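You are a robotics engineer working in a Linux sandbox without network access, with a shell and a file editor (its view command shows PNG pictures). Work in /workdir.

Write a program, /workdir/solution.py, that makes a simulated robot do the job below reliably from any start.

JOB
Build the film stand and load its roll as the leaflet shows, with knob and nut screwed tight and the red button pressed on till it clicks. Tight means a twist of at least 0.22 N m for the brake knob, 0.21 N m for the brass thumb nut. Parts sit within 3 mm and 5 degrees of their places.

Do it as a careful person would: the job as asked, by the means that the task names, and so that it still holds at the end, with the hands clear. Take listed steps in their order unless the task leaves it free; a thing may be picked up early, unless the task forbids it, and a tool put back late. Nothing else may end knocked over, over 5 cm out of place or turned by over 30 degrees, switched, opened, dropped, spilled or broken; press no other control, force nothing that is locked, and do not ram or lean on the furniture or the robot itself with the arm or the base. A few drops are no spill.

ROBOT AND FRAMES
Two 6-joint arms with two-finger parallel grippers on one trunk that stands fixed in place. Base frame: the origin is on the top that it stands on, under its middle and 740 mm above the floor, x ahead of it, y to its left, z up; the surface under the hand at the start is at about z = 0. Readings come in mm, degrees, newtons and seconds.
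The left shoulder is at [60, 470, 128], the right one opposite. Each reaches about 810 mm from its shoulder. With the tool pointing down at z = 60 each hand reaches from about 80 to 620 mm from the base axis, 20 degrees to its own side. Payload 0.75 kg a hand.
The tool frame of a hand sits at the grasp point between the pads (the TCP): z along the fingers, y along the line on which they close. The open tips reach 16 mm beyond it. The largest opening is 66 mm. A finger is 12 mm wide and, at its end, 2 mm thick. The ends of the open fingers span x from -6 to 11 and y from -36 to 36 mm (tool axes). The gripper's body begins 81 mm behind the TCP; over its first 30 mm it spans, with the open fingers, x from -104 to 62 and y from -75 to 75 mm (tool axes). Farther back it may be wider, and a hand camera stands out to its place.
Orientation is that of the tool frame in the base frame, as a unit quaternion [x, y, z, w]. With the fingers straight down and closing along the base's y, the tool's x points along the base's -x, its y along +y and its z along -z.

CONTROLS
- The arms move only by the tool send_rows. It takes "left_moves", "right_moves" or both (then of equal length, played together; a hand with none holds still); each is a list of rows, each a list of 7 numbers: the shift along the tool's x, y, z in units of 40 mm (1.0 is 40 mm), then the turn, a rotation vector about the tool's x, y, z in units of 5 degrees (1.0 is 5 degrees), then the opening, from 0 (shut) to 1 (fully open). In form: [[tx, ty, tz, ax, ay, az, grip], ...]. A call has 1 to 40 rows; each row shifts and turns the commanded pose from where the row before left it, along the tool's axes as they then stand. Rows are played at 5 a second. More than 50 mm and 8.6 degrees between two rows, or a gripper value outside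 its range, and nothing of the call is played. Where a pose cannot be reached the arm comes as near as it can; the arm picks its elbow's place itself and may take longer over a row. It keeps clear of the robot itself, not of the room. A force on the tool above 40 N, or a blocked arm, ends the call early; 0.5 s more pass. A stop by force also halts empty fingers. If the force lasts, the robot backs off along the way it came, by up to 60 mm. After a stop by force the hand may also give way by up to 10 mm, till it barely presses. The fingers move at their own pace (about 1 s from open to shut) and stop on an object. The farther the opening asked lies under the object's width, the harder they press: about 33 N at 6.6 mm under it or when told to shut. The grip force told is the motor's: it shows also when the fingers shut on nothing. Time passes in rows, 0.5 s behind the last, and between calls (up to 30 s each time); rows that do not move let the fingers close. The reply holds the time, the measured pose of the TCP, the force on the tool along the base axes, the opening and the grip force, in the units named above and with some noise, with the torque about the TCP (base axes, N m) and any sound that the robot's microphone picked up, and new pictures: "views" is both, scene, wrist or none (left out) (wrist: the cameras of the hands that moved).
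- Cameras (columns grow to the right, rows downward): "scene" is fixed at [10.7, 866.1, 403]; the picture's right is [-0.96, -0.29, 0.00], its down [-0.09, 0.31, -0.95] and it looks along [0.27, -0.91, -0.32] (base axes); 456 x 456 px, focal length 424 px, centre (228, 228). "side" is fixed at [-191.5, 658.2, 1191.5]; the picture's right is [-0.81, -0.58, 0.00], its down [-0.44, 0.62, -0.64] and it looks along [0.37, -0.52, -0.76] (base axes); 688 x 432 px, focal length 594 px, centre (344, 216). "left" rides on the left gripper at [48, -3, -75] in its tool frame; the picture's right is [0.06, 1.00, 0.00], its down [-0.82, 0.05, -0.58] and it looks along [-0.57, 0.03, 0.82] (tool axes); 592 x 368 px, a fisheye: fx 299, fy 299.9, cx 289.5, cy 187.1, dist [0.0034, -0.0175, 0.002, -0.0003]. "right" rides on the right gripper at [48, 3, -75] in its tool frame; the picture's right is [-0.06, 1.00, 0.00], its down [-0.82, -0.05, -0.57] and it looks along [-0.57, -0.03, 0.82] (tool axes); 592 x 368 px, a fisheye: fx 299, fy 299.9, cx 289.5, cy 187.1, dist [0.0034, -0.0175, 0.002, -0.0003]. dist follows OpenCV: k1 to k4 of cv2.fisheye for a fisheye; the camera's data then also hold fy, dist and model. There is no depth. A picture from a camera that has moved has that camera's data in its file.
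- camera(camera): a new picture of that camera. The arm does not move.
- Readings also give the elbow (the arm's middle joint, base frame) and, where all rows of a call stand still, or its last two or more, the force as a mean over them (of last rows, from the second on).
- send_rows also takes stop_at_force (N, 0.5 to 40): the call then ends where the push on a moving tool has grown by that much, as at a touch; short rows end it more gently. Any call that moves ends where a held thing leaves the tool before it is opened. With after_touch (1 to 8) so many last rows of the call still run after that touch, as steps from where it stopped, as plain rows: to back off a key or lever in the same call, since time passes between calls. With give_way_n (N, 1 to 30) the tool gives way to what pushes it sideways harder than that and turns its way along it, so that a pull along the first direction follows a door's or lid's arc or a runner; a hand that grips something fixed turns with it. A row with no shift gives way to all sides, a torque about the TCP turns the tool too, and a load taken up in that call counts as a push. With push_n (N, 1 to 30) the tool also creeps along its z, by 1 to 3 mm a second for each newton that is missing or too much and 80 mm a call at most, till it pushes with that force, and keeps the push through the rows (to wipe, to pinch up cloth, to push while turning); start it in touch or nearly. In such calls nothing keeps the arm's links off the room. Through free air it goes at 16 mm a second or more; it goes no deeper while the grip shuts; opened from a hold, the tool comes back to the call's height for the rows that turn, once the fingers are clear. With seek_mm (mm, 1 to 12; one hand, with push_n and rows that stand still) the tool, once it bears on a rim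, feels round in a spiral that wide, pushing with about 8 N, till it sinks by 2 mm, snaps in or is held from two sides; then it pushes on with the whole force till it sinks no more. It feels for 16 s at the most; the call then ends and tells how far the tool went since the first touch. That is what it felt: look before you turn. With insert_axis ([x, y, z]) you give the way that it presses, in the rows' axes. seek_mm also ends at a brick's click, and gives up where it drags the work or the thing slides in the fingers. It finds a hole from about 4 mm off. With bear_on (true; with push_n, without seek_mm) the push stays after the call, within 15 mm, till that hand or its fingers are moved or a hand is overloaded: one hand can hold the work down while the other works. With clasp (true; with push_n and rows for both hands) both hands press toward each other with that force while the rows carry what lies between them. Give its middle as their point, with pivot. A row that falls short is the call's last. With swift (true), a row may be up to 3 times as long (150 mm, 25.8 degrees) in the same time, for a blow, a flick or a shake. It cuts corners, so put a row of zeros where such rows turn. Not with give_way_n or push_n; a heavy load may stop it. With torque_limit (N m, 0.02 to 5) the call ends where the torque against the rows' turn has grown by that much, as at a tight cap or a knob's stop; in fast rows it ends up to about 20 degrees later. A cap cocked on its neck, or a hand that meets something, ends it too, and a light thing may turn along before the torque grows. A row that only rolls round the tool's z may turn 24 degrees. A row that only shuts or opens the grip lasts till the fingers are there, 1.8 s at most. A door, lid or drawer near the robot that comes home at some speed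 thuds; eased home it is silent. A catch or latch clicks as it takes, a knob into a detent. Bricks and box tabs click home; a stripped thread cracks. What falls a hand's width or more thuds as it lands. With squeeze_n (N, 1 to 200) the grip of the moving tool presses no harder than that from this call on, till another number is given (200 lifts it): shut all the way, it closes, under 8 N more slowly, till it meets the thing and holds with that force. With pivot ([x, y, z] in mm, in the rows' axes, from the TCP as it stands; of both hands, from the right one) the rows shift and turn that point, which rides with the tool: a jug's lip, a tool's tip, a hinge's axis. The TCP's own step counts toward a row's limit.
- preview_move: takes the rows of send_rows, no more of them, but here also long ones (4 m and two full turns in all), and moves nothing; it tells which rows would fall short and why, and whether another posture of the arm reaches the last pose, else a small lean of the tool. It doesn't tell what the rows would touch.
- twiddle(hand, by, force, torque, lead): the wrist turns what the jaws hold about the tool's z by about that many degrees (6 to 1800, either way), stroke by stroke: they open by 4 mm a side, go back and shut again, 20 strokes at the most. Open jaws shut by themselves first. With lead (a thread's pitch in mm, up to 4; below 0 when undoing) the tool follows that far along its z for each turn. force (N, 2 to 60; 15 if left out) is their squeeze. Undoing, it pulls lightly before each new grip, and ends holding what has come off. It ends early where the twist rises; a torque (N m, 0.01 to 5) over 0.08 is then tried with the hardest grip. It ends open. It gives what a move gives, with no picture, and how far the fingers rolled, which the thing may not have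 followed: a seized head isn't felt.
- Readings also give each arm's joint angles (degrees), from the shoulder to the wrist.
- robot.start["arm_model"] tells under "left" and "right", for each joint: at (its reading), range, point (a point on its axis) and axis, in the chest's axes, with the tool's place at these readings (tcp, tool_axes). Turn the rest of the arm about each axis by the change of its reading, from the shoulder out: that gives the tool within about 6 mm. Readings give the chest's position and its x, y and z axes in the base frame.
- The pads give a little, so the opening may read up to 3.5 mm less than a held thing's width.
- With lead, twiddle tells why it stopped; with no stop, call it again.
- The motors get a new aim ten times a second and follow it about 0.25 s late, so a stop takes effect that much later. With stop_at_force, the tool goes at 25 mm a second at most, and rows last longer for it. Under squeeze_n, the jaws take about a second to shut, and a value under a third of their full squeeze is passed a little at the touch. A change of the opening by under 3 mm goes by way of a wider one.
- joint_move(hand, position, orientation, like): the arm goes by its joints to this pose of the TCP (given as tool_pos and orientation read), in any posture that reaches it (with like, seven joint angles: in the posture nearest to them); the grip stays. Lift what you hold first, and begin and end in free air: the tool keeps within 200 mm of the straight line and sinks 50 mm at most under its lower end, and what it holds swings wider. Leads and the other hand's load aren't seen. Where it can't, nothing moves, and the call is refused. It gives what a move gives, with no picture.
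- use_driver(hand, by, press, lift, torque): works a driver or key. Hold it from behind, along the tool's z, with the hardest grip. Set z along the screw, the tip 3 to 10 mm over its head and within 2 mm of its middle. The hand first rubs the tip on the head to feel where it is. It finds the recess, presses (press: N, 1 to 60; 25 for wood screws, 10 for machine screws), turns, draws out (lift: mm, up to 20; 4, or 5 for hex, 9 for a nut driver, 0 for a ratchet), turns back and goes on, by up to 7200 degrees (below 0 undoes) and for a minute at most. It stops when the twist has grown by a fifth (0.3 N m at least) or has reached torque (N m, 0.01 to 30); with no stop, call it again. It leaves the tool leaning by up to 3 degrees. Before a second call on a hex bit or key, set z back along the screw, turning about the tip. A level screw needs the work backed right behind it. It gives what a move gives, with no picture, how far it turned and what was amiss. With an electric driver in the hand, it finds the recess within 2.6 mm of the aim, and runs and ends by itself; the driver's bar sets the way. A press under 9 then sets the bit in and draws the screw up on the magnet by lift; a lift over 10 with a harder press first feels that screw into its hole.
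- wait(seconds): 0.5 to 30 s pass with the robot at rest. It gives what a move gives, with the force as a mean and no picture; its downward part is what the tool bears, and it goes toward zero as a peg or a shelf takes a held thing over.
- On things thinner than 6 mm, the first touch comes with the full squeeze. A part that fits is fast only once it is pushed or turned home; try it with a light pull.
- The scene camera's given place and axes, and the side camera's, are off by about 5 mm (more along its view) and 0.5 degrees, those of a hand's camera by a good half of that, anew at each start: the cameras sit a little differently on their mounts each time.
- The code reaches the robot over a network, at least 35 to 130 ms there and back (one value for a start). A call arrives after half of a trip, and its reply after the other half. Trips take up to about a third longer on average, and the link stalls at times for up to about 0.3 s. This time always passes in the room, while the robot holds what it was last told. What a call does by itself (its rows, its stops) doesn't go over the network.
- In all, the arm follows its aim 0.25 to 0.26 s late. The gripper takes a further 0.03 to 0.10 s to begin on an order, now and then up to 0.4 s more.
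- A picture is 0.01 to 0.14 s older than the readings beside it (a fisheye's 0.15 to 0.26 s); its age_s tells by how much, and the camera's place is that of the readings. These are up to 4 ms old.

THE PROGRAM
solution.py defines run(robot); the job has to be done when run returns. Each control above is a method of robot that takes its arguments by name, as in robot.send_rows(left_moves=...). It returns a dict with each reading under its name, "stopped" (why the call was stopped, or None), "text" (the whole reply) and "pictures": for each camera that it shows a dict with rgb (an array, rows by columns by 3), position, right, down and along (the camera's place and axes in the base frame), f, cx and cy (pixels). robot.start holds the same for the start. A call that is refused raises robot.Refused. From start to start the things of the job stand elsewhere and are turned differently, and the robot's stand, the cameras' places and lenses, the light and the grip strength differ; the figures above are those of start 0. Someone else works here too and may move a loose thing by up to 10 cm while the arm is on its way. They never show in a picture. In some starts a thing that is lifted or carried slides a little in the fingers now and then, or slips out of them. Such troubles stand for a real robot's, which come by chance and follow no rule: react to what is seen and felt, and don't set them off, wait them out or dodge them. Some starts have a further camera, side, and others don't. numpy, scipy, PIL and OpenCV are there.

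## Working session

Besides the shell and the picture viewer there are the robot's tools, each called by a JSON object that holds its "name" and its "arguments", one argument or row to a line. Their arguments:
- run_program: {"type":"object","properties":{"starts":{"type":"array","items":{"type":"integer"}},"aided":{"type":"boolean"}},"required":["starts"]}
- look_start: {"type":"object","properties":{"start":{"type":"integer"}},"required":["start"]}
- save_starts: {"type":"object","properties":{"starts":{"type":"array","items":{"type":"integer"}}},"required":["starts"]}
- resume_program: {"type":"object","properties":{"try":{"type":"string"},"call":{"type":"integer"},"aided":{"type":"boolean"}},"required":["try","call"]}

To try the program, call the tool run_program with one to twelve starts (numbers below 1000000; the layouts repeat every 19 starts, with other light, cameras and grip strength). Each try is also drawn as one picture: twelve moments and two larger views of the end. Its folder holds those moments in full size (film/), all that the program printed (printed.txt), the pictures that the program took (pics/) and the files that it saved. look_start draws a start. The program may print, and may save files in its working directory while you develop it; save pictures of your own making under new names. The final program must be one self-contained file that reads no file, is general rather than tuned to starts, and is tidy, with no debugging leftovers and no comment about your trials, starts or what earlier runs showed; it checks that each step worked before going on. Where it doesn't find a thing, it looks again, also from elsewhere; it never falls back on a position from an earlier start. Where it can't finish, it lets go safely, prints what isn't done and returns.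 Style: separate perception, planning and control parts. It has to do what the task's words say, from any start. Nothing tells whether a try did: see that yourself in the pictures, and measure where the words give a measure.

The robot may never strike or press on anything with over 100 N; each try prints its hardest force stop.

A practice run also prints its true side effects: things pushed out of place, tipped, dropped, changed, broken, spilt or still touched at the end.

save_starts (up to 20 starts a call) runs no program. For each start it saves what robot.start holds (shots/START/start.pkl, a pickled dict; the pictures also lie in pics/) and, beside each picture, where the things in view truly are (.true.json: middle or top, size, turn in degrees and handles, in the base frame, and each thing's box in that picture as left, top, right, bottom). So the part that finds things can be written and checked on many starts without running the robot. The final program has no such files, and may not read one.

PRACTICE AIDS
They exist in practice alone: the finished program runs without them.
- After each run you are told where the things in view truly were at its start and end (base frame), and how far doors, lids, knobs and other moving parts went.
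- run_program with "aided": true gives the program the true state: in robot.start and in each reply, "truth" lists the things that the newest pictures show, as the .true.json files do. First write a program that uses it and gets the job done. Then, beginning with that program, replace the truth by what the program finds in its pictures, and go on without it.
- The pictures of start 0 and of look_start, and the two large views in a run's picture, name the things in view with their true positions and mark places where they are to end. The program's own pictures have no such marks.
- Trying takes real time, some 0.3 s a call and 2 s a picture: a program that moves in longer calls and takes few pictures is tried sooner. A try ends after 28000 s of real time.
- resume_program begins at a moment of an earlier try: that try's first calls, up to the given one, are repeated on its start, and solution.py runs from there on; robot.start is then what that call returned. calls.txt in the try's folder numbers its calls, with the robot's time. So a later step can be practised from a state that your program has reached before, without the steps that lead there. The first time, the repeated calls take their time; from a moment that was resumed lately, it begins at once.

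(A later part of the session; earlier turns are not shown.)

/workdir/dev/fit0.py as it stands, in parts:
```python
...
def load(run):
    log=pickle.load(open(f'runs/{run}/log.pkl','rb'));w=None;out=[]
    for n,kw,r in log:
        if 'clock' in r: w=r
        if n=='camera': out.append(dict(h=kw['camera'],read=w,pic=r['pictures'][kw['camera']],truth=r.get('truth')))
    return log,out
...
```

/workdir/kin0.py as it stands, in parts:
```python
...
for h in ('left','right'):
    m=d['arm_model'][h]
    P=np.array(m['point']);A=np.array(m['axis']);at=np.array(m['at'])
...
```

```bash
cd /workdir && cat dev/kin.py dev/cam.py dev/exp_common.py dev/fit0.py tmp/stand.py tmp/rods.py
```

```text
import numpy as np
from scipy.spatial.transform import Rotation as Rot
def Rz(a):
    a=np.radians(a);c,s=np.cos(a),np.sin(a);return np.array([[c,-s,0],[s,c,0],[0,0,1.]])
def Ry(a):
    a=np.radians(a);c,s=np.cos(a),np.sin(a);return np.array([[c,0,s],[0,1.,0],[-s,0,c]])
def Rx(a):
    a=np.radians(a);c,s=np.cos(a),np.sin(a);return np.array([[1.,0,0],[0,c,-s],[0,s,c]])
SH={'left':np.array([60,470,128.]),'right':np.array([60,-470,128.])}
SG={'left':np.array([-1,1,1,-1,1,-1.]),'right':np.ones(6)}
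LO=np.array([-175,-104,2,-175,-105,-175.]);HI=np.array([175,70,178,175,126,175.])
def canon(h,q7): return np.array(q7)[[0,1,3,4,5,6]]*SG[h]
def uncanon(h,q): q=q*SG[h]; return [q[0],q[1],0.,q[2],q[3],q[4],q[5]]
def fk(h,q):
    R=Rz(q[0])@Ry(q[1]);e=SH[h]+R@[59.55,0,300.];R=R@Ry(q[2]);w=e+R@[0,0,300.]
    R=R@Rz(q[3])@Ry(q[4])@Rz(q[5]);return w+R[:,2]*199.7,R
def ik(h,p,R):
    w=np.asarray(p)-R[:,2]*199.7-SH[h]
    q1=np.degrees(np.arctan2(w[1],w[0]));r=np.hypot(w[0],w[1]);D=np.hypot(r,w[2])
    a=np.hypot(59.55,300);b=300.;off=np.degrees(np.arctan2(59.55,300))
    c=(D*D-a*a-b*b)/(2*a*b)
    if abs(c)>1: return None
    bend=np.degrees(np.arccos(c));q3=bend+off
    q2=np.degrees(np.arctan2(r,w[2])-np.arctan2(b*np.sin(np.radians(bend)),a+b*c))-off
    M=(Rz(q1)@Ry(q2+q3)).T@R
    q5=np.degrees(np.arccos(np.clip(M[2,2],-1,1)));q4=np.degrees(np.arctan2(M[1,2],M[0,2]));q6=np.degrees(np.arctan2(M[2,1],-M[2,0]))
    q=np.array([q1,q2,q3,q4,q5,q6])
    if (q<LO).any() or (q>HI).any(): return None
    return q
DOWN=np.diag([-1.,1,-1])
def ori(yaw,pitch=0,roll=0): return Rz(yaw)@Ry(-pitch)@DOWN@Rz(roll)
def quat(R): return Rot.from_matrix(R).as_quat().tolist()
import numpy as np, cv2
class Cam:
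    def __init__(s,pic):
        s.p=np.array(pic['position'],float)
        M=np.array([pic['right'],pic['down'],pic['along']],float).T
        u,_,vt=np.linalg.svd(M);s.R=u@vt
        s.f=np.array([pic['f'],pic.get('fy',pic['f'])],float);s.c=np.array([pic['cx'],pic['cy']],float)
        s.k=np.array(pic['dist']) if pic.get('model')=='fisheye' else None
    def pix(s,C):
        if s.k is None: return C[...,:2]/np.maximum(C[...,2:],1e-3)*s.f+s.c
        r=np.hypot(C[...,0],C[...,1]);th=np.arctan2(r,C[...,2]);t2=th*th;k=s.k
        td=th*(1+t2*(k[0]+t2*(k[1]+t2*(k[2]+t2*k[3]))))
        return C[...,:2]*(td/np.maximum(r,1e-9))[...,None]*s.f+s.c
    def proj(s,P): return s.pix((np.asarray(P,float)-s.p)@s.R)
    def rayc(s,uv):
        m=(np.asarray(uv,float)-s.c)/s.f
        if s.k is None:
            v=np.concatenate([m,np.ones_like(m[...,:1])],-1);return v/np.linalg.norm(v,axis=-1,keepdims=True)
        td=np.hypot(m[...,0],m[...,1]);th=td.copy();k=s.k
        for _ in range(8):
            t2=th*th;th=td/(1+t2*(k[0]+t2*(k[1]+t2*(k[2]+t2*k[3]))))
        return np.concatenate([m*(np.sin(th)/np.maximum(td,1e-9))[...,None],np.cos(th)[...,None]],-1)
    def ray(s,uv): return s.rayc(uv)@s.R.T
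    def onz(s,uv,z):
        d=s.ray(uv);return s.p+d*((z-s.p[2])/d[...,2])[...,None]
import pickle
class Dev:
    def __init__(s,robot):
        s.robot=robot;s.r=robot.start;s.log=[];s.cmd={};s.grip={'left':1.,'right':1.}
        for h in ('left','right'): s.cmd[h]=s.pose(h)
        s.keep('start',{},robot.start)
    def keep(s,name,kw,r):
        s.log.append((name,kw,r))
        if 'clock' in r: s.r=r
    def call(s,name,**kw):
        r=getattr(s.robot,name)(**kw);s.keep(name,kw,r);return r
    def pose(s,h): return np.array(s.r[h+'_tool_pos']),Rot.from_quat(s.r[h+'_orientation']).as_matrix()
    def save(s): pickle.dump(s.log,open('log.pkl','wb'))
    def jgo(s,h,p,R):
        q=ik(h,p,R)
        if q is None: print('no ik',p); return False
        try: r=s.call('joint_move',hand=h,position=list(map(float,p)),orientation=quat(R),like=uncanon(h,q))
        except s.robot.Refused as e: print('refused',p,e); return False
        s.cmd[h]=(np.array(p,float),R); return True
    def show(s,h,tag=''):
        p,R=s.pose(h);pc,Rc=s.cmd[h]
        print(tag,'t',s.r['clock'],'p',p,'err',np.round(p-pc,1),np.round(Rot.from_matrix(R@Rc.T).as_rotvec(degrees=True),1),'F',s.r[h+'_wrist_force'],'q',s.r[h+'_joint angles'],s.r['stopped'])
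    def rows(s,h,dp,n=1,drot=(0,0,0),still=0,**kw):
        p,R=s.cmd[h];rows=[]
        for i in range(n):
            w=R.T@np.array(drot)/n
            rows.append([*(R.T@np.array(dp)/n/40),*(w/5),s.grip[h]]);p=p+np.array(dp)/n;R=R@Rot.from_rotvec(w,degrees=True).as_matrix()
        rows+=[[0,0,0,0,0,0,s.grip[h]]]*still
        s.cmd[h]=(p,R)
        return s.call('send_rows',**{h+'_moves':[[float(v) for v in r] for r in rows]},**kw)
    def snap(s,h):
        s.call('wait',seconds=0.5); return s.call('camera',camera=h)
import sys; sys.path[:0]=['dev','.']
from cam import *; from kin import *; from tools_m import *
def load(run):
    log=pickle.load(open(f'runs/{run}/log.pkl','rb'));w=None;out=[]
    for n,kw,r in log:
        if 'clock' in r: w=r
        if n=='camera': out.append(dict(h=kw['camera'],read=w,pic=r['pictures'][kw['camera']],truth=r.get('truth')))
    return log,out
def profiles(img,u,n,W):
    s=np.arange(-W-1,W+2,dtype=np.float32);t=np.stack([-n[:,1],n[:,0]],1);acc=0
    for k in (-1.2,0,1.2):
        m=(u[:,None]+n[:,None]*s[None,:,None]+k*t[:,None]).astype(np.float32)
        acc=acc+cv2.remap(img,m[...,0],m[...,1],cv2.INTER_LINEAR,borderMode=cv2.BORDER_REPLICATE)
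    acc=acc/3
    return (acc[:,2:]-acc[:,:-2])/2
def peaks(S,thr):
    W=(S.shape[1]-1)//2
    a,b,c=S[:,:-2],S[:,1:-1],S[:,2:]
    ok=(b>=a)&(b>c)&(b>thr)
    off=np.arange(-W+1,W)+0.5*(a-c)/np.minimum(a-2*b+c,-1e-9)
    return np.where(ok,off,0),np.where(ok,b,0)
def seg(a,b,n):
    a=np.array(a,float);b=np.array(b,float);t=(np.arange(n)+.5)/n
    return a+t[:,None]*(b-a),np.tile((b-a)/np.linalg.norm(b-a),(n,1))
MP={'left':np.array([47.6,-2.9,-74.7]),'right':np.array([47.6,2.9,-74.7])}
MR={'left':Rot.from_matrix(np.array([[0.0601,0.9982,0.0],[-0.8167,0.0491,-0.575],[-0.5739,0.0346,0.8182]]).T).as_matrix(),
 'right':Rot.from_matrix(np.array([[-0.0601,0.9982,0.0],[-0.8167,-0.0491,-0.575],[-0.5739,-0.0346,0.8182]]).T).as_matrix()}
_G,_M=pickle.load(open('tmp/fing.pkl','rb'));_m=np.mean(list(_M.values()),0);_m[3:]=0
FG=_G-_m[:3];FM={k:v-_m for k,v in _M.items()}
def mount(s,h):
    m=FM[(s,h)];return MP[h]+m[:3],Rot.from_rotvec(m[3:],degrees=True).as_matrix()@MR[h]
def fmask(lens,mp,mr,w):
    M=np.zeros((368,592),np.uint8)
    for s in (-1,1):
        V=np.array([[-34,9,-72],FG[1],FG[0],FG[3],[18.5,22.5,-32],[24,45,-36]])*[1,s,1]+[0,s*w/2,0]
        P=np.vstack([np.linspace(a,b,6) for a,b in zip(V[:-1],V[1:])]);u=lens.pix((P-mp)@mr)
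        u=np.vstack([u,[296+s*400,u[-1,1]],[296+s*400,500],[u[0,0],500]])
        cv2.fillPoly(M,[u.round().astype(np.int32)],1)
    yy,xx=np.mgrid[:368,:592];M[np.hypot(xx-289.5,yy-187.1)>322]=1
    return cv2.dilate(M,np.ones((7,7),np.uint8))>0
import sys; sys.path[:0]=['dev','.']
from fit0 import *
np.set_printoptions(precision=2,suppress=True,linewidth=170)
def model(cp,zp=26.,hx=59.7,hy=94.7):
    P=[];T=[];K=[]
    def rect(c,hx,hy,zt,zb,k,step):
        C=np.array([[1,1],[-1,1],[-1,-1],[1,-1],[1,1]])*[hx,hy]+c
        for a,b in zip(C[:-1],C[1:]):
            out=np.array([b[1]-a[1],a[0]-b[0]]);z=zb if (cp[:2]-a)@out>0 else zt
            if z<zt:
                if (cp[:2]-a)@out/np.linalg.norm(out)/(cp[2]-zt)>0.06: continue
                z=zt
            p,t=seg([*a,z],[*b,z],int(np.linalg.norm(b-a)/step));P.append(p);T.append(t);K.append(np.full(len(p),k))
    rect([0,0],hx,hy,zp,12,0,4);rect([-20,0],150,330,12,12,1,8)
    return np.vstack(P),np.vstack(T),np.concatenate(K)
def channels(rgb,grey):
    f=cv2.GaussianBlur(rgb.astype(np.float32),(0,0),0.7)/grey
    return np.dstack([f[...,1]-(f[...,0]+f[...,2])/2-0.5*(f[...,0]-f[...,2]),f[...,2]-f[...,0]]).astype(np.float32)
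def fit(pic,c0,mask,zp=26.,init=None):
    cam=Cam(pic);p=cam.p-c0;R=cam.R
    if init: p,R=init
    g=np.mgrid[-160:121:10,-320:321:10].reshape(2,-1).T;g=g[(abs(g[:,0])>80)|(abs(g[:,1])>115)]
    u=cam.pix((np.c_[g,np.full(len(g),12)]-p)@R).round().astype(int);ok=(u>=0).all(1)&(u<[592,368]).all(1);u=u[ok];u=u[~mask[u[:,1],u[:,0]]]
    grey=np.median(pic['rgb'][u[:,1],u[:,0]],0);ch=channels(pic['rgb'],grey)
    p0,R0=p.copy(),R.copy()
    for W,sg in ((40,20),(25,10),(12,5),(6,2),(4,1),(3,.7)):
        P,T,K=model(p,zp);C=(P-p)@R;u=cam.pix(C);t=cam.pix(C+T@R)-u;t/=np.linalg.norm(t,axis=1)[:,None];n=np.stack([t[:,1],-t[:,0]],1)
        ui=u.round().astype(int);ok=(ui>=3).all(1)&(ui<[589,365]).all(1)&(C[:,2]>0);ok[ok]=~mask[ui[ok,1],ui[ok,0]]
        P,K,C,u,n=P[ok],K[ok],C[ok],u[ok],n[ok]
        pr=profiles(ch,u,n,W);S=np.where(K[:,None]==0,pr[...,0]/0.12,pr[...,1]/0.12)
        off,st=peaks(S,0.25);st=np.minimum(st,1)
        q=(u[:,None]+n[:,None]*off[...,None]).round().astype(int);st[mask[np.clip(q[...,1],0,367),np.clip(q[...,0],0,591)]]=0
        J=np.stack([((cam.pix(C-e)-u)*n).sum(1) for e in np.eye(3)]+[((cam.pix(C-np.cross(e*np.pi/1800,C))-u)*n).sum(1)*10 for e in np.eye(3)],1)
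        x=np.zeros(6);pri=np.diag(1/np.array([10,10,10,4,4,4.])**2)*(sg**2*4)
        e0=np.r_[R.T@(p-p0),Rot.from_matrix(R0.T@R).as_rotvec(degrees=True)]
        for it in range(12):
            d=J@x;w=st*np.exp(-0.5*((off-d[:,None])/sg)**2);ws=w.sum(1);m=(w*off).sum(1)/np.maximum(ws,1e-9);wt=ws/(ws+0.15)
            H=(J*wt[:,None]).T@J+pri;x=np.linalg.solve(H,(J*wt[:,None]).T@m-pri@e0)
        p=p+R@x[:3];R=R@Rot.from_rotvec(x[3:],degrees=True).as_matrix()
    r=m-J@x;good=wt>0.4
    return p,R,dict(n=len(u),good=good.mean(),rms=np.sqrt(np.mean(r[good]**2)),P=P[good],K=K[good],q=(u+n*m[:,None])[good],nn=n[good],sd=np.sqrt(np.diag(np.linalg.inv(H)))*.5)
if __name__=='__main__':
  for s,c0 in ((3,[353,0,0]),(6,[303,0,0])):
    _,obs=load(f'005_start{s}');ims=[];out=[]
    for o in obs[:62]:
        h=o['h'];mp,mr=mount(s,h);cam=Cam(o['pic']);mask=fmask(cam,mp,mr,o['read'][h+'_width'])
        p,R,info=fit(o['pic'],np.array(c0),mask);o['fit']=(p+c0,R,info)
        im=o['pic']['rgb'][...,::-1].copy();im[mask]//=2
        for q in cam.pix((model(p)[0]-p)@R): cv2.circle(im,tuple(int(v) for v in np.clip(q,-9,999)),1,(0,255,255),-1)
        ims.append(im);out.append(o)
        if 0: print(h[0],canon(h,o['read'][h+'_joint angles']).round(),info['n'],round(info['good'],2),round(info['rms'],2),p+c0-cam.p,Rot.from_matrix(R@cam.R.T).as_rotvec(degrees=True))
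    pickle.dump(out,open(f'tmp/poses{s}.pkl','wb'));montage(ims[1:62:7],3,f'tmp/a{s}.png')
import sys; sys.path[:0]=['dev','.','tmp']
from fit0 import *
import stand as S
for f in ('a_geometry','b_models','c_percept'): exec(open(f'src/{f}.py').read())
# overlay of a guessed rod model on the low views
sp=Lathe([(0,26),(4,26),(4,150),(3,151),(0,151)],at=(0,35));po=Lathe([(0,26),(7,26),(7,131),(6,132),(4,132),(4,148),(3,149),(0,149)],at=(0,-45));st=Lathe([(0,26),(7,26),(7,56),(4,56),(4,65),(3,66),(0,66)],at=(-40,-78))
_,obs=load('004_start6');ims=[]
for o in [obs[i] for i in (0,1,2,5)]:
    h=o['h'];mp,mr=mount(6,h);cam=Cam(o['pic']);mask=fmask(cam,mp,mr,66);p,R,I=S.fit(o['pic'],np.array([303,0,0]),mask);print(I['good'],I['rms'],I['sd'].round(2))
    for L,c in ((sp,(0,35,140)),(po,(0,-45,138)),(st,(-40,-78,50))):
        u0=cam.pix((np.array(c)-p)@R).round().astype(int)-35;M=np.float32([[5,0,-5*u0[0]+2],[0,5,-5*u0[1]+2]])
        im=cv2.warpAffine(o['pic']['rgb'][...,::-1],M,(350,350),flags=cv2.INTER_CUBIC)
        for q in cam.pix((Body(L,np.eye(4)).outline(p).points-p)@R): cv2.circle(im,tuple((np.clip((q-u0)*5+2,-9,999)).round().astype(int).tolist()),1,(0,0,255),-1)
        ims.append(cv2.rotate(im,cv2.ROTATE_180))
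montage([ims[i] for i in (0,3,6,9,1,4,7,10,2,5,8,11)],4,'tmp/a.png')
```

```bash
cd /workdir && cat tmp/fing2.py tmp/km.py tmp/ba.py tools_m.py solution.py | head -330; ls runs/006_start0; python3 -c "
import json;print(open('shots/0/pics/000_side.true.json').read()[:3000])"
```

```text
import sys; sys.path[:0]=['dev','.']
from fit0 import *
from scipy.optimize import least_squares
np.set_printoptions(precision=2,suppress=True,linewidth=150)
MP={'left':np.array([47.6,-2.9,-74.7]),'right':np.array([47.6,2.9,-74.7])}
MR={'left':Rot.from_matrix(np.array([[0.0601,0.9982,0.0],[-0.8167,0.0491,-0.575],[-0.5739,0.0346,0.8182]]).T).as_matrix(),
 'right':Rot.from_matrix(np.array([[-0.0601,0.9982,0.0],[-0.8167,-0.0491,-0.575],[-0.5739,-0.0346,0.8182]]).T).as_matrix()}
obs=[]
for s in range(19):
    d=pickle.load(open(f'shots/{s}/start.pkl','rb'))
    for h in MP: obs.append(((s,h),h,66.,d['pictures'][h]['rgb']))
for s in (3,6):
    _,o=load(f'005_start{s}')
    for x in o[:5]+o[31:36]: obs.append(((s,x['h']),x['h'],x['read'][x['h']+'_width'],x['pic']['rgb']))
lens=Cam(d['pictures']['left'])
def tri(ul,ur):
    f=lambda x:np.concatenate([lens.pix((x*[1,s,1]+[0,s*33,0]-MP['left'])@MR['left'])-u for s,u in ((-1,ul),(1,ur))])
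    return least_squares(f,[5,0,0]).x
print(tri((189,127.5),(382,139)),tri((192,152),(376,163)),tri((170,170),(397,183)),tri((30,318),(525,340)),tri((83,247),(478,267)))
keys=sorted({o[0] for o in obs});ki={k:i for i,k in enumerate(keys)}
# geometry: A,B (inner tip corners), C inner back, A2 outer tip, D outer back
G0=np.array([[7,0,15],[-3,0,15],[-22,1,-50],[7,2,15],[18,28,-35.]])
imgs=[cv2.GaussianBlur(np.log(o[3].astype(np.float32).mean(2)+15),(0,0),0.7) for o in obs]
def pts(G,w):
    P=[];T=[];S=[]
    for s in (-1,1):
        g=G*[1,s,1]+[0,s*w/2,0]
        for (a,b),n,lo,hi in (((g[3],g[4]),14,0.03,0.6),((g[1],g[0]),5,0.15,0.85),((g[2],g[1]),20,0.15,0.97)):
            p,t=seg(a+(b-a)*lo,a+(b-a)*hi,n);P.append(p);T.append(t*s)
    return np.vstack(P),np.vstack(T)
def proj(P,h,m): return lens.pix((P-MP[h]-m[:3])@(Rot.from_rotvec(m[3:],degrees=True).as_matrix()@MR[h]))
M=np.zeros((len(keys),6));G=G0.copy()
# coarse
for k in keys:
    i=[j for j,o in enumerate(obs) if o[0]==k][0];o=obs[i];P,T=pts(G,66);best=(-1e9,0)
    gx=cv2.Sobel(cv2.GaussianBlur(imgs[i],(0,0),2),cv2.CV_32F,1,0);gy=cv2.Sobel(cv2.GaussianBlur(imgs[i],(0,0),2),cv2.CV_32F,0,1)
    for dx in np.arange(-7,7.1,1):
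      for dy in np.arange(-7,7.1,1):
        for dz in np.arange(-7,7.1,1.4):
            Q=P-MP[o[1]]-[dx,dy,dz];u=lens.pix(Q@MR[o[1]]);t=lens.pix((Q+T)@MR[o[1]])-u;t/=np.linalg.norm(t,axis=1)[:,None]
            x=np.clip(u[:,0].round().astype(int),0,591);y=np.clip(u[:,1].round().astype(int),0,367)
            sc=(gx[y,x]*t[:,1]-gy[y,x]*t[:,0]).sum()
            if sc>best[0]: best=(sc,(dx,dy,dz))
    M[ki[k],:3]=best[1]
for it,W in enumerate((12,8,5,3,3)):
    D=[]
    for o,im in zip(obs,imgs):
        P,T=pts(G,o[2]);m=M[ki[o[0]]];u=proj(P,o[1],m);t=proj(P+T,o[1],m)-u;t/=np.linalg.norm(t,axis=1)[:,None];n=np.stack([t[:,1],-t[:,0]],1)
        off,st=peaks(profiles(im,u,n,W),0.05);j=st.argmax(1);ar=np.arange(len(u));ok=(st[ar,j]>0)&(u[:,1]<362)
        if o[2]<10: ok[14:39]=False;ok[53:]=False
        D.append((u+n*off[ar,j][:,None],n,ok))
    def res(x):
        g=x[:15].reshape(5,3);m=x[15:].reshape(-1,6);r=[]
        for o,(q,n,ok) in zip(obs,D): r.append(((proj(pts(g,o[2])[0],o[1],m[ki[o[0]]])-q)*n).sum(1)[ok]/0.5)
        return np.concatenate(r+[(m/[3,3,3,.3,.3,.3]).ravel(),(g-G0).ravel()/np.array([[5,5,5],[5,5,5],[10,10,.1],[5,5,1],[10,10,.1]]).ravel(),[(g[3,2]-g[0,2])*5,(g[1,2]-g[0,2])*1]])
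    sol=least_squares(res,np.r_[G.ravel(),M.ravel()],loss='soft_l1',max_nfev=6);G=sol.x[:15].reshape(5,3);M=sol.x[15:].reshape(-1,6)
    print(W,np.median(abs(sol.fun))*.5,G.ravel())
print(M.std(0),M.mean(0));print(M[:14])
pickle.dump((G,dict(zip(keys,M))),open('tmp/fing.pkl','wb'))
import sys; sys.path[:0]=['dev','.','tmp']
from fit0 import *
from scipy.optimize import least_squares
np.set_printoptions(precision=2,suppress=True,linewidth=190)
def chain(h,q):
    R0=Rz(q[0]);R1=R0@Ry(q[1]);e=SH[h]+R1@[59.55,0,300.];R2=R1@Ry(q[2]);w=e+R2@[0,0,300.];R3=R2@Rz(q[3]);R4=R3@Ry(q[4]);R5=R4@Rz(q[5])
    ax=np.array([[0,0,1],R0[:,1],R0[:,1],R2[:,2],R3[:,1],R4[:,2]]);pt=np.array([SH[h],SH[h],e,w,w,w])
    return ax,pt,R1,e,R2,w,R5
def torque(h,q):
    ax,pt,R1,e,R2,w,R5=chain(h,q)
    M=[(1,0.8,SH[h]+R1@[20,0,206]),(2,.32,e+R2@[0,0,105]),(3,.41,e+R2@[0,0,251]),(4,.12,w+R5@[0,0,45]),(5,.6,w+R5@[-12,0,110])]
    return np.array([sum(m*np.cross(c-pt[j],[0,0,-9.81])@ax[j] for k,m,c in M if k>=j) for j in range(6)])/1000
def refq(h,read):
    q=canon(h,read[h+'_joint angles']);return q
if __name__=='__main__':
  for s in (3,6):
    O=pickle.load(open(f'tmp/poses{s}.pkl','rb'))
    for h in MP:
        ob=[o for o in O if o['h']==h][4:];mp,mr=mount(s,h)
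        for o in ob: o['q']=refq(h,o['read']);o['tau']=torque(h,o['q']);o['cam']=Cam(o['pic'])
        def pred(o,x,mode):
            dq=x[:6]+x[6:12]*o['tau']+x[12:18]*np.tanh(o['tau']/np.array([1,.3,.3,.05,.05,.02]))
            p0,R0=fk(h,o['q']);p,R=fk(h,o['q']+dq)
            # exact read camera pose -> read tool pose
            Rr=o['cam'].R@MR[h].T;pr=o['cam'].p-Rr@MP[h];D=R@R0.T;R=D@Rr;p=p+D@(pr-p0)
            B=Rot.from_rotvec(x[27:30],degrees=True).as_matrix()
            pc=p+R@(mp+x[18:21]);Rc=R@Rot.from_rotvec(x[21:24],degrees=True).as_matrix()@mr
            return B@(pc-SH[h])+SH[h]+x[24:27],B@Rc
        for name,free in (('off',range(6)),('off+flex',range(12)),('+play',range(18)),('+mount',range(24)),('+base',range(30))):
            free=list(free)
            def res(y):
                x=np.zeros(30);x[free]=y;r=[]
                for o in ob:
                    p,R=pred(o,x,0);r.append(np.r_[o['fit'][0]-p,Rot.from_matrix(o['fit'][1]@R.T).as_rotvec(degrees=True)*4])
                return np.r_[np.ravel(r),y*0.1]
            so=least_squares(res,np.zeros(len(free)),loss='soft_l1');r=so.fun[:-len(free)].reshape(-1,6)/[1,1,1,4,4,4]
            print(s,h,name,np.sqrt((r**2).mean(0)),'\n     ',so.x if name in('+play','+base') else '')
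import sys; sys.path[:0]=['dev','.','tmp']
from fit0 import *
np.set_printoptions(precision=3,suppress=True,linewidth=170)
obs=[]
for s,c0 in ((3,[353,0,0]),(6,[303,0,0])):
    for o in pickle.load(open(f'tmp/poses{s}.pkl','rb')): o['c0']=np.array(c0);o['s']=s;obs.append(o)
names='zp hx_top hy_top hx_bot hy_bot bx0 cx cy f biasP biasB k1'.split()
def res(o,x,g):
    p,R,I=o['fit'];p=p-o['c0']+x[:3];R=R@Rot.from_rotvec(x[3:],degrees=True).as_matrix()
    P=I['P'].copy();top=(I['K']==0)&(P[:,2]>13);bot=(I['K']==0)&~top
    P[top,2]+=g[0];P[top,:2]*=[1+g[1]/60,1+g[2]/95];P[bot,:2]*=[1+g[3]/60,1+g[4]/95];P[I['K']==1,0]+=g[5]
    c=Cam(o['pic']);c.c=c.c+g[6:8];c.f=c.f+g[8];c.k=c.k+[g[11]*.01,0,0,0]
    return ((c.pix((P-p)@R)-I['q'])*I['nn']).sum(1)+np.where(I['K']==0,g[9],g[10])
def solve(obs,free):
    g=np.zeros(12);X=np.zeros((len(obs),6))
    for it in range(4):
        H=np.eye(len(free))*1e-3;b=np.zeros(len(free));st=[];rr=[]
        for o,x in zip(obs,X):
            r=res(o,x,g);w=1/np.sqrt(1+(r/.4)**2);rr.append(r)
            A=np.stack([(res(o,x+e*.01,g)-r)*100 for e in np.eye(6)],1)*w[:,None];B=np.stack([(res(o,x,g+np.eye(12)[k]*.01)-r)*100 for k in free],1)*w[:,None];r=r*w
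            Ai=np.linalg.pinv(A);Bp=B-A@(Ai@B);H+=Bp.T@Bp;b+=Bp.T@r;st.append((Ai,B,r))
        dg=-np.linalg.solve(H,b);g[free]+=dg
        for x,(Ai,B,r) in zip(X,st): x-=Ai@(r+B@dg)
    print({names[k]:round(float(g[k]),2) for k in free},np.concatenate(rr).std())
for o in obs:
    I=o["fit"][2];k=~((I["K"]==0)&(I["P"][:,2]<13))
    for n in ("P","K","q","nn"): I[n]=I[n][k]
solve(obs,[0]);solve(obs,[0,9,10]);solve(obs,[0,1,2,5]);solve(obs,[0,1,2,5,6,7,8,9,10])
for s in (3,6):
    for h in MP: solve([o for o in obs if o['s']==s and o['h']==h],[0,1,2,5,6,7,8,10])
import cv2, numpy as np, pickle, json, glob, os
def montage(ims, cols, out, scale=1.0):
    h=max(i.shape[0] for i in ims); w=max(i.shape[1] for i in ims)
    rows=(len(ims)+cols-1)//cols
    M=np.zeros((rows*h,cols*w,3),np.uint8)
    for k,i in enumerate(ims):
        M[k//cols*h:k//cols*h+i.shape[0],k%cols*w:k%cols*w+i.shape[1]]=i
    if scale!=1: M=cv2.resize(M,None,fx=scale,fy=scale,interpolation=cv2.INTER_AREA if scale<1 else cv2.INTER_CUBIC)
    cv2.imwrite(out,M)
import numpy as np
from scipy.spatial.transform import Rotation as Rot
def Rz(a):
    a=np.radians(a);c,s=np.cos(a),np.sin(a);return np.array([[c,-s,0],[s,c,0],[0,0,1.]])
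def Ry(a):
    a=np.radians(a);c,s=np.cos(a),np.sin(a);return np.array([[c,0,s],[0,1.,0],[-s,0,c]])
def Rx(a):
    a=np.radians(a);c,s=np.cos(a),np.sin(a);return np.array([[1.,0,0],[0,c,-s],[0,s,c]])
SH={'left':np.array([60,470,128.]),'right':np.array([60,-470,128.])}
SG={'left':np.array([-1,1,1,-1,1,-1.]),'right':np.ones(6)}
LO=np.array([-175,-104,2,-175,-105,-175.]);HI=np.array([175,70,178,175,126,175.])
def canon(h,q7): return np.array(q7)[[0,1,3,4,5,6]]*SG[h]
def uncanon(h,q): q=q*SG[h]; return [q[0],q[1],0.,q[2],q[3],q[4],q[5]]
def fk(h,q):
    R=Rz(q[0])@Ry(q[1]);e=SH[h]+R@[59.55,0,300.];R=R@Ry(q[2]);w=e+R@[0,0,300.]
    R=R@Rz(q[3])@Ry(q[4])@Rz(q[5]);return w+R[:,2]*199.7,R
def ik(h,p,R):
    w=np.asarray(p)-R[:,2]*199.7-SH[h]
    q1=np.degrees(np.arctan2(w[1],w[0]));r=np.hypot(w[0],w[1]);D=np.hypot(r,w[2])
    a=np.hypot(59.55,300);b=300.;off=np.degrees(np.arctan2(59.55,300))
    c=(D*D-a*a-b*b)/(2*a*b)
    if abs(c)>1: return None
    bend=np.degrees(np.arccos(c));q3=bend+off
    q2=np.degrees(np.arctan2(r,w[2])-np.arctan2(b*np.sin(np.radians(bend)),a+b*c))-off
    M=(Rz(q1)@Ry(q2+q3)).T@R
    q5=np.degrees(np.arccos(np.clip(M[2,2],-1,1)));q4=np.degrees(np.arctan2(M[1,2],M[0,2]));q6=np.degrees(np.arctan2(M[2,1],-M[2,0]))
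    q=np.array([q1,q2,q3,q4,q5,q6])
    if (q<LO).any() or (q>HI).any(): return None
    return q
DOWN=np.diag([-1.,1,-1])
def ori(yaw,pitch=0,roll=0): return Rz(yaw)@Ry(-pitch)@DOWN@Rz(roll)
def quat(R): return Rot.from_matrix(R).as_quat().tolist()
import pickle
class Dev:
    def __init__(s,robot):
        s.robot=robot;s.r=robot.start;s.log=[];s.cmd={};s.grip={'left':1.,'right':1.}
        for h in ('left','right'): s.cmd[h]=s.pose(h)
        s.keep('start',{},robot.start)
    def keep(s,name,kw,r):
        s.log.append((name,kw,r))
        if 'clock' in r: s.r=r
    def call(s,name,**kw):
        r=getattr(s.robot,name)(**kw);s.keep(name,kw,r);return r
    def pose(s,h): return np.array(s.r[h+'_tool_pos']),Rot.from_quat(s.r[h+'_orientation']).as_matrix()
    def save(s): pickle.dump(s.log,open('log.pkl','wb'))
    def jgo(s,h,p,R):
        q=ik(h,p,R)
        if q is None: print('no ik',p); return False
        try: r=s.call('joint_move',hand=h,position=list(map(float,p)),orientation=quat(R),like=uncanon(h,q))
        except s.robot.Refused as e: print('refused',p,e); return False
        s.cmd[h]=(np.array(p,float),R); return True
    def show(s,h,tag=''):
        p,R=s.pose(h);pc,Rc=s.cmd[h]
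        print(tag,'t',s.r['clock'],'p',p,'err',np.round(p-pc,1),np.round(Rot.from_matrix(R@Rc.T).as_rotvec(degrees=True),1),'F',s.r[h+'_wrist_force'],'q',s.r[h+'_joint angles'],s.r['stopped'])
    def rows(s,h,dp,n=1,drot=(0,0,0),still=0,**kw):
        p,R=s.cmd[h];rows=[]
        for i in range(n):
            w=R.T@np.array(drot)/n
            rows.append([*(R.T@np.array(dp)/n/40),*(w/5),s.grip[h]]);p=p+np.array(dp)/n;R=R@Rot.from_rotvec(w,degrees=True).as_matrix()
        rows+=[[0,0,0,0,0,0,s.grip[h]]]*still
        s.cmd[h]=(p,R)
        return s.call('send_rows',**{h+'_moves':[[float(v) for v in r] for r in rows]},**kw)
    def snap(s,h):
        s.call('wait',seconds=0.5); return s.call('camera',camera=h)
def run(robot):
    d=Dev(robot)
    T={t['name']:t for t in robot.start['truth']}
    d.jgo('right',[230,-400,280],ori(0));d.jgo('left',[230,400,280],ori(0))
    for h,sg in (('left',1),('right',-1)):
        for p,R in (([330,sg*110,270],ori(-sg*50,0)),([170,sg*190,270],ori(-sg*10,-15)),([290,sg*230,270],ori(0,-15)),([400,sg*230,260],ori(0,-10)),([490,sg*250,220],ori(sg*10,0))):
            if d.jgo(h,p,R): T.update({t['name']:t for t in d.snap(h)['truth']})
        d.jgo(h,[230,sg*400,280],ori(0))
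    names=[n for n in T if 'stand' not in n and 'shirt' not in n]
    obst=[(np.array(t['centre'][:2]),t['size'][0]/2,t['foot_top_z'][1]) for n,t in T.items() if n in names]
    c=np.array(T['film stand base']['centre'][:2]);obst+=[(c+[0,35],8,151),(c+[0,-45],8,151),(c+[-40,-80],8,65),(np.zeros(2),70,700)]
    lf=np.array(T['film stand leaflet']['centre'])
    G=np.array([[x,y,z] for z,xs,ys in ((16,(-2,11),(-36,36)),(-20,(-15,18),(-52,-33,33,52)),(-50,(-28,0,32),(-80,-55,-33,33,55,80)),(-81,(-104,-70,-30,0,30,62),(-75,-40,0,40,75)),(-140,(-60,0,45),(-45,0,45))) for x in xs for y in ys],float)
    def free(p,R):
        P=p+G@R.T
        if P[:,2].min()<45: return False
        if ((abs(P[:,1]-lf[1])<240)&((P[:,0]-lf[0]+96)*1.38>P[:,2]-50)).any(): return False
        return all(not((np.linalg.norm(P[:,:2]-o,axis=1)<r+35)&(P[:,2]<z+25)).any() for o,r,z in obst)
    for h,sg in (('left',1),('right',-1)):
        for n in names:
            t=T[n];c=np.array(t['centre'])
            if c[1]*sg<0 or (c[1]==0 and sg>0): continue
            az=np.degrees(np.arctan2(c[1]-SH[h][1],c[0]-60))
            for pitch,dy in ((0,0),(30,40)):
                done=False
                for dist in (55,75,100,130):
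                    for yaw in (0,-40,40,-80,80,-120,120):
                        R=ori(az+dy+yaw,pitch);p=c+[0,0,t['size'][2]*.3]-R[:,2]*dist;q=ik(h,p,R)
                        if q is None or q[2]>150 or abs(q[3])>110 or abs(q[4])<15 or not all(free(p+[0,0,k],R) for k in (0,30,60,90)): continue
                        up=np.array([p[0],p[1],220.])
                        if not d.jgo(h,up,R): continue
                        k=int((220-p[2])/30)+1;d.rows(h,p-up+[0,0,8],k);d.snap(h);d.log[-1][1]['part']=n;d.rows(h,up-p-[0,0,8],k);done=True;break
                    if done: break
        d.jgo(h,[230,sg*400,280],ori(0))
    d.save()
calls.txt
film
film.png
log.pkl
pics
printed.txt
solution.py
{"time_s": 0.0, "things": [{"name": "brake disc", "centre": [259.0, 97.0, 16.0], "size": [44.0, 44.0, 8.0], "yaw": -36.0, "tilt": 0, "foot_top_z": [12.0, 20.0], "box": [320, 297, 338, 315]}, {"name": "lower core plug", "centre": [469.0, 238.0, 24.0], "size": [56.0, 56.0, 23.0], "yaw": -46.0, "tilt": 0, "foot_top_z": [12.0, 35.0], "box": [206, 291, 231, 314]}, {"name": "bundling film roll", "centre": [513.0, -300.0, 52.0], "size": [58.0, 58.0, 80.0], "yaw": 158.0, "tilt": 0, "foot_top_z": [12.0, 92.0], "box": [330, 134, 351, 169]}, {"name": "upper core plug", "centre": [418.0, -349.0, 20.0], "size": [56.0, 56.0, 25.0], "yaw": 176.0, "tilt": 51, "foot_top_z": [-15.0, 54.0], "box": [370, 156, 389, 170]}, {"name": "collar", "centre": [303.0, -213.0, 20.0], "size": [24.0, 24.0, 16.0], "yaw": -107.0, "tilt": 0, "foot_top_z": [12.0, 28.0], "box": [381, 207, 391, 218]}, {"name": "guide roller", "centre": [321.0, 328.0, 56.0], "size": [28.0, 28.0, 88.0], "yaw": 98.0, "tilt": 0, "foot_top_z": [12.0, 100.0], "box": [228, 342, 247, 374]}, {"name": "bridge bar", "centre": [156.0, -21.0, 5.0],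 "size": [116.0, 28.0, 10.0], "yaw": -59.0, "tilt": 0, "foot_top_z": [0.0, 10.0], "box": [387, 273, 400, 318]}, {"name": "brake knob", "centre": [445.0, 342.0, 13.0], "size": [42.0, 36.0, 22.0], "yaw": -145.0, "tilt": 11, "foot_top_z": [-4.0, 29.0], "box": [182, 332, 204, 351]}, {"name": "brass thumb nut", "centre": [499.0, -150.0, 20.0], "size": [30.0, 30.0, 16.0], "yaw": -167.0, "tilt": 0, "foot_top_z": [12.0, 28.0]}, {"name": "film catch button", "centre": [510.0, 322.0, 21.0], "size": [22.0, 22.0, 17.0], "yaw": 16.0, "tilt": 0, "foot_top_z": [12.0, 29.0], "box": [173, 313, 185, 325]}, {"name": "film stand base", "centre": [403.0, 0.0, 82.0], "size": [190.0, 120.0, 139.0], "yaw": -90.0, "tilt": 0, "foot_top_z": [12.0, 151.0], "box": [261, 208, 347, 274]}, {"name": "film stand board", "centre": [383.0, 0.0, 13.0], "size": [660.0, 300.0, 26.0], "yaw": -90.0, "tilt": 0, "foot_top_z": [0.0, 26.0], "box": [170, 158, 432, 394]}, {"name": "film stand leaflet", "centre": [643.0, 0.0, 133.0], "size": [420.0, 193.0, 265.0], "yaw": -90.0, "tilt": 0, "foot_top_z": [0.0, 265.0], "box": [131, 81, 290, 281]}]}
```

View /workdir/start0/pics/000_side.png

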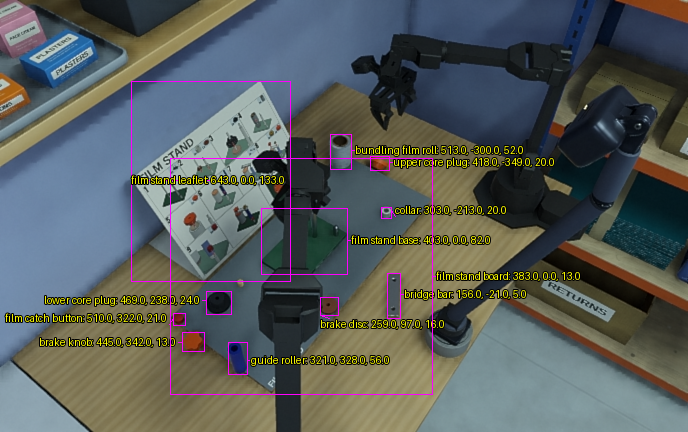

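```bash
cd /workdir && cat tmp/crops.py; python3 - <<'E'
import sys; sys.path[:0]=['dev','.']
from fit0 import *
log=pickle.load(open('runs/006_start0/log.pkl','rb'))
print([k for k in log[0][2]]); print(log[0][2]['arm_model']['left'] if 'arm_model' in log[0][2] else '')
for n,kw,r in log[1:12]: print(n,kw if n!='send_rows' else '',r.get('clock'),r['text'][:600].replace('\n',' | '))
E
```

```text
import sys; sys.path[:0]=['dev','.','tmp']
from fit0 import *
want=sys.argv[1:];ims=[]
for n in want:
  row=[]
  for s in (16,0,13,18,2,11):
    log=pickle.load(open(f'runs/006_start{s}/log.pkl','rb'))
    for nm,kw,r in log:
        if nm=='camera' and n in kw.get('part',''):
            im=r['pictures'][kw['camera']]['rgb'][50:250,190:390,::-1];im=cv2.rotate(im,cv2.ROTATE_180)
            row.append((255*(im/255.)**0.7).astype(np.uint8))
  ims+=(row+[row[0]*0]*12)[:9]
montage(ims,9,'tmp/a.png',1.1)
['stopped', 'text', 'clock', 'left_tool_pos', 'left_orientation', 'left_wrist_force', 'left_wrist_torque', 'left_width', 'left_finger_force', 'left_joint angles', 'left_elbow', 'right_tool_pos', 'right_orientation', 'right_wrist_force', 'right_wrist_torque', 'right_width', 'right_finger_force', 'right_joint angles', 'right_elbow', 'chest position', 'chest axes', 'truth', 'pictures', 'arm_model']
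{'at': [55.1, 34.65, 0.0, 38.46, 0.02, 107.94, 54.76], 'range': [[-175.0, 175.0], [-104.0, 70.0], [0.0, 0.0], [2.0, 178.0], [-175.0, 175.0], [-105.0, 126.0], [-175.0, 175.0]], 'point': [[60.0, 470.0, -48.0], [60.0, 470.0, 0.0], [60.0, 470.0, 0.0], [185.6, 289.9, 213.0], [295.1, 133.0, 271.0], [349.9, 54.5, 300.1], [348.8, 56.1, 195.4]], 'axis': [[0.0, 0.0, -1.0], [0.8201, 0.5722, 0.0], [0.0, 0.0, 0.0], [0.8201, 0.5722, 0.0], [-0.5475, 0.7848, -0.2904], [0.8202, 0.5721, -0.0004], [0.0109, -0.015, 0.9998]], 'slides': [False, False, False, False, False, False, False], 'tcp': [347.8, 57.5, 100.4], 'tool_axes': [[-0.9999, 0.0052, 0.0102], [0.0053, 0.9999, 0.0149], [-0.0101, 0.015, -0.9998]]}
joint_move {'hand': 'right', 'position': [230.0, -400.0, 280.0], 'orientation': [0.0, 1.0, 0.0, 0.0], 'like': [np.float64(22.380135051959574), np.float64(-32.07176484041547), 0.0, np.float64(109.38916677781094), np.float64(0.0), np.float64(102.68259806260453), np.float64(22.38013505195957)]} 1.4 clock: 1.4 | left_tool_pos: [348.0, 57.0, 228.7] | left_orientation: [0.003, 1.0, 0.007, -0.004] | left_wrist_force: [6.6, -9.4, 6.2] | left_wrist_torque: [0.21, 0.19, 0.02] | left_width: 66.0 | left_finger_force: 0.1 | left_joint angles: [55.1, 34.7, 0.0, 38.4, 0.0, 107.9, 54.8] | left_elbow: [186.1, 290.1, 341.0] | right_tool_pos: [231.7, -398.1, 278.0] | right_orientation: [-0.001, 1.0, -0.001, -0.001] | right_wrist_force: [6.2, 3.2, 3.9] | right_wrist_torque: [0.19, -0.28, 0.01] | right_width: 66.0 | right_finger_force: 0.0 | right_joint angles: [22.8, -31.6, 0.0, 109.5, -0.1, 102.3, 22.6] | right_elbow: [-37.9, -510.9, 
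joint_move {'hand': 'left', 'position': [230.0, 400.0, 280.0], 'orientation': [0.0, 1.0, 0.0, 0.0], 'like': [np.float64(22.380135051959574), np.float64(-32.07176484041547), 0.0, np.float64(109.38916677781094), np.float64(-0.0), np.float64(102.68259806260453), np.float64(22.38013505195957)]} 3.5 clock: 3.5 | left_tool_pos: [230.7, 399.2, 278.9] | left_orientation: [0.001, 1.0, 0.001, -0.006] | left_wrist_force: [5.7, -2.1, 6.8] | left_wrist_torque: [0.06, 0.28, 0.01] | left_width: 66.0 | left_finger_force: 0.1 | left_joint angles: [22.4, -31.5, 0.0, 109.2, 0.2, 103.0, 22.3] | left_elbow: [-38.1, 509.9, 414.9] | right_tool_pos: [231.2, -398.4, 277.5] | right_orientation: [-0.001, 1.0, -0.002, -0.003] | right_wrist_force: [4.7, 2.4, 3.1] | right_wrist_torque: [0.19, -0.24, 0.04] | right_width: 66.0 | right_finger_force: 0.1 | right_joint angles: [22.8, -31.7, 0.0, 109.6, -0.1, 102.4, 22.6] | right_elbow: [-37.9, -510.
joint_move {'hand': 'left', 'position': [330.0, 110.0, 270.0], 'orientation': [0.42261826174069944, 0.9063077870366499, 0.0, 0.0], 'like': [np.float64(53.13010235415598), np.float64(20.622032097156136), 0.0, np.float64(53.53582956044821), np.float64(-0.0), np.float64(105.84213834239566), np.float64(3.130102354155978)]} 5.4 clock: 5.4 | left_tool_pos: [329.8, 110.9, 263.4] | left_orientation: [0.423, 0.906, 0.004, -0.008] | left_wrist_force: [-9.6, 13.7, -9.3] | left_wrist_torque: [-0.27, -0.07, -0.03] | left_width: 66.0 | left_finger_force: 0.1 | left_joint angles: [53.1, 20.9, 0.0, 54.4, -0.1, 105.8, 3.1] | left_elbow: [158.1, 340.0, 386.9] | right_tool_pos: [230.9, -398.7, 277.3] | right_orientation: [-0.001, 1.0, -0.002, -0.003] | right_wrist_force: [4.7, 1.8, 1.8] | right_wrist_torque: [0.12, -0.2, 0.0] | right_width: 66.0 | right_finger_force: 0.1 | right_joint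 angles: [22.8, -31.7, 0.0, 109.6, -0.1, 102.4, 22.6] | right_elbow: [-39.0, -5
wait {'seconds': 0.5} 6.5 clock: 6.5 | left_tool_pos: [330.0, 110.7, 263.7] | left_orientation: [0.423, 0.906, 0.004, -0.008] | left_wrist_force: [-9.1, 12.6, -9.8] | left_mean force: [-10.27, 13.74, -9.56] | left_wrist_torque: [-0.23, -0.07, 0.02] | left_width: 66.0 | left_finger_force: 0.0 | left_joint angles: [53.1, 20.9, 0.0, 54.3, -0.1, 105.8, 3.1] | left_elbow: [158.1, 340.0, 386.9] | right_tool_pos: [230.8, -398.7, 277.3] | right_orientation: [-0.001, 1.0, -0.002, -0.003] | right_wrist_force: [4.6, 3.0, 3.0] | right_mean force: [4.46, 2.45, 2.39] | right_wrist_torque: [0.14, -0.2, 0.02] | right_width: 66.0 | right_finger_force: 0.1 | right_joint
camera {'camera': 'left'} None taken
joint_move {'hand': 'left', 'position': [170.0, 190.0, 270.0], 'orientation': [0.08641011328638344, 0.9876721143508956, 0.011376107230962197, -0.13002950065171942], 'like': [np.float64(60.891009492217655), np.float64(-5.159332196575899), 0.0, np.float64(89.27507463257108), np.float64(12.00903283820833), np.float64(105.15482171204394), np.float64(53.09851848840467)]} 8.1 clock: 8.1 | left_tool_pos: [173.0, 188.0, 264.3] | left_orientation: [0.086, 0.987, 0.019, -0.135] | left_wrist_force: [7.1, -9.7, 6.7] | left_wrist_torque: [0.25, 0.01, -0.03] | left_width: 66.0 | left_finger_force: 0.0 | left_joint angles: [60.6, -4.0, 0.0, 89.2, 11.9, 105.2, 52.8] | left_elbow: [79.0, 436.0, 431.0] | right_tool_pos: [230.7, -398.8, 277.2] | right_orientation: [-0.001, 1.0, -0.002, -0.003] | right_wrist_force: [3.8, 3.2, 2.5] | right_wrist_torque: [0.11, -0.23, 0.03] | right_width: 66.0 | right_finger_force: 0.2 | right_joint angles: [22.7, -31.7, 0.0, 109.7, -0.1, 102.5, 22.6] | right_elbow: [-39.0, -510
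wait {'seconds': 0.5} 9.2 clock: 9.2 | left_tool_pos: [172.7, 188.3, 263.8] | left_orientation: [0.086, 0.987, 0.02, -0.135] | left_wrist_force: [6.7, -10.4, 5.7] | left_mean force: [6.64, -10.25, 6.27] | left_wrist_torque: [0.29, 0.03, -0.04] | left_width: 66.0 | left_finger_force: 0.0 | left_joint angles: [60.6, -4.0, 0.0, 89.3, 11.9, 105.2, 52.8] | left_elbow: [79.0, 436.0, 431.0] | right_tool_pos: [230.6, -398.8, 277.1] | right_orientation: [-0.001, 1.0, -0.002, -0.003] | right_wrist_force: [4.2, 2.2, 2.1] | right_mean force: [3.8, 2.19, 2.02] | right_wrist_torque: [0.13, -0.18, 0.0] | right_width: 66.0 | right_finger_force: 0.1 | right_joint angle
camera {'camera': 'left'} None taken
joint_move {'hand': 'left', 'position': [290.0, 230.0, 270.0], 'orientation': [0.0, 0.9914448613738104, 0.0, -0.13052619222005157], 'like': [np.float64(40.431396640027884), np.float64(2.4746665166980453), 0.0, np.float64(80.2971455204689), np.float64(10.193905423846884), np.float64(108.48020955976916), np.float64(42.71594804587059)]} 10.5 clock: 10.5 | left_tool_pos: [288.5, 230.8, 265.0] | left_orientation: [-0.002, 0.991, 0.007, -0.136] | left_wrist_force: [-9.5, 6.8, -8.2] | left_wrist_torque: [-0.24, -0.17, 0.09] | left_width: 66.0 | left_finger_force: 0.0 | left_joint angles: [40.6, 2.7, 0.0, 81.1, 10.1, 108.4, 42.9] | left_elbow: [115.9, 422.0, 425.0] | right_tool_pos: [230.5, -398.9, 277.1] | right_orientation: [-0.001, 1.0, -0.003, -0.004] | right_wrist_force: [2.9, 2.2, 2.3] | right_wrist_torque: [0.11, -0.15, 0.0] | right_width: 66.0 | right_finger_force: 0.1 | right_joint angles: [22.7, -31.7, 0.0, 109.7, -0.1, 102.5, 22.6] | right_elbow: [-39.0, -
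wait {'seconds': 0.5} 11.6 clock: 11.6 | left_tool_pos: [288.6, 230.7, 265.2] | left_orientation: [-0.002, 0.991, 0.007, -0.136] | left_wrist_force: [-9.0, 6.6, -7.6] | left_mean force: [-8.33, 6.93, -7.39] | left_wrist_torque: [-0.24, -0.18, 0.07] | left_width: 66.0 | left_finger_force: 0.1 | left_joint angles: [40.6, 2.7, 0.0, 81.0, 10.1, 108.5, 42.9] | left_elbow: [115.9, 422.0, 425.0] | right_tool_pos: [230.4, -398.9, 277.0] | right_orientation: [-0.001, 1.0, -0.003, -0.004] | right_wrist_force: [3.2, 1.9, 1.7] | right_mean force: [3.22, 1.85, 1.58] | right_wrist_torque: [0.08, -0.11, 0.02] | right_width: 66.0 | right_finger_force: 0.0 | right_joint
camera {'camera': 'left'} None taken
```

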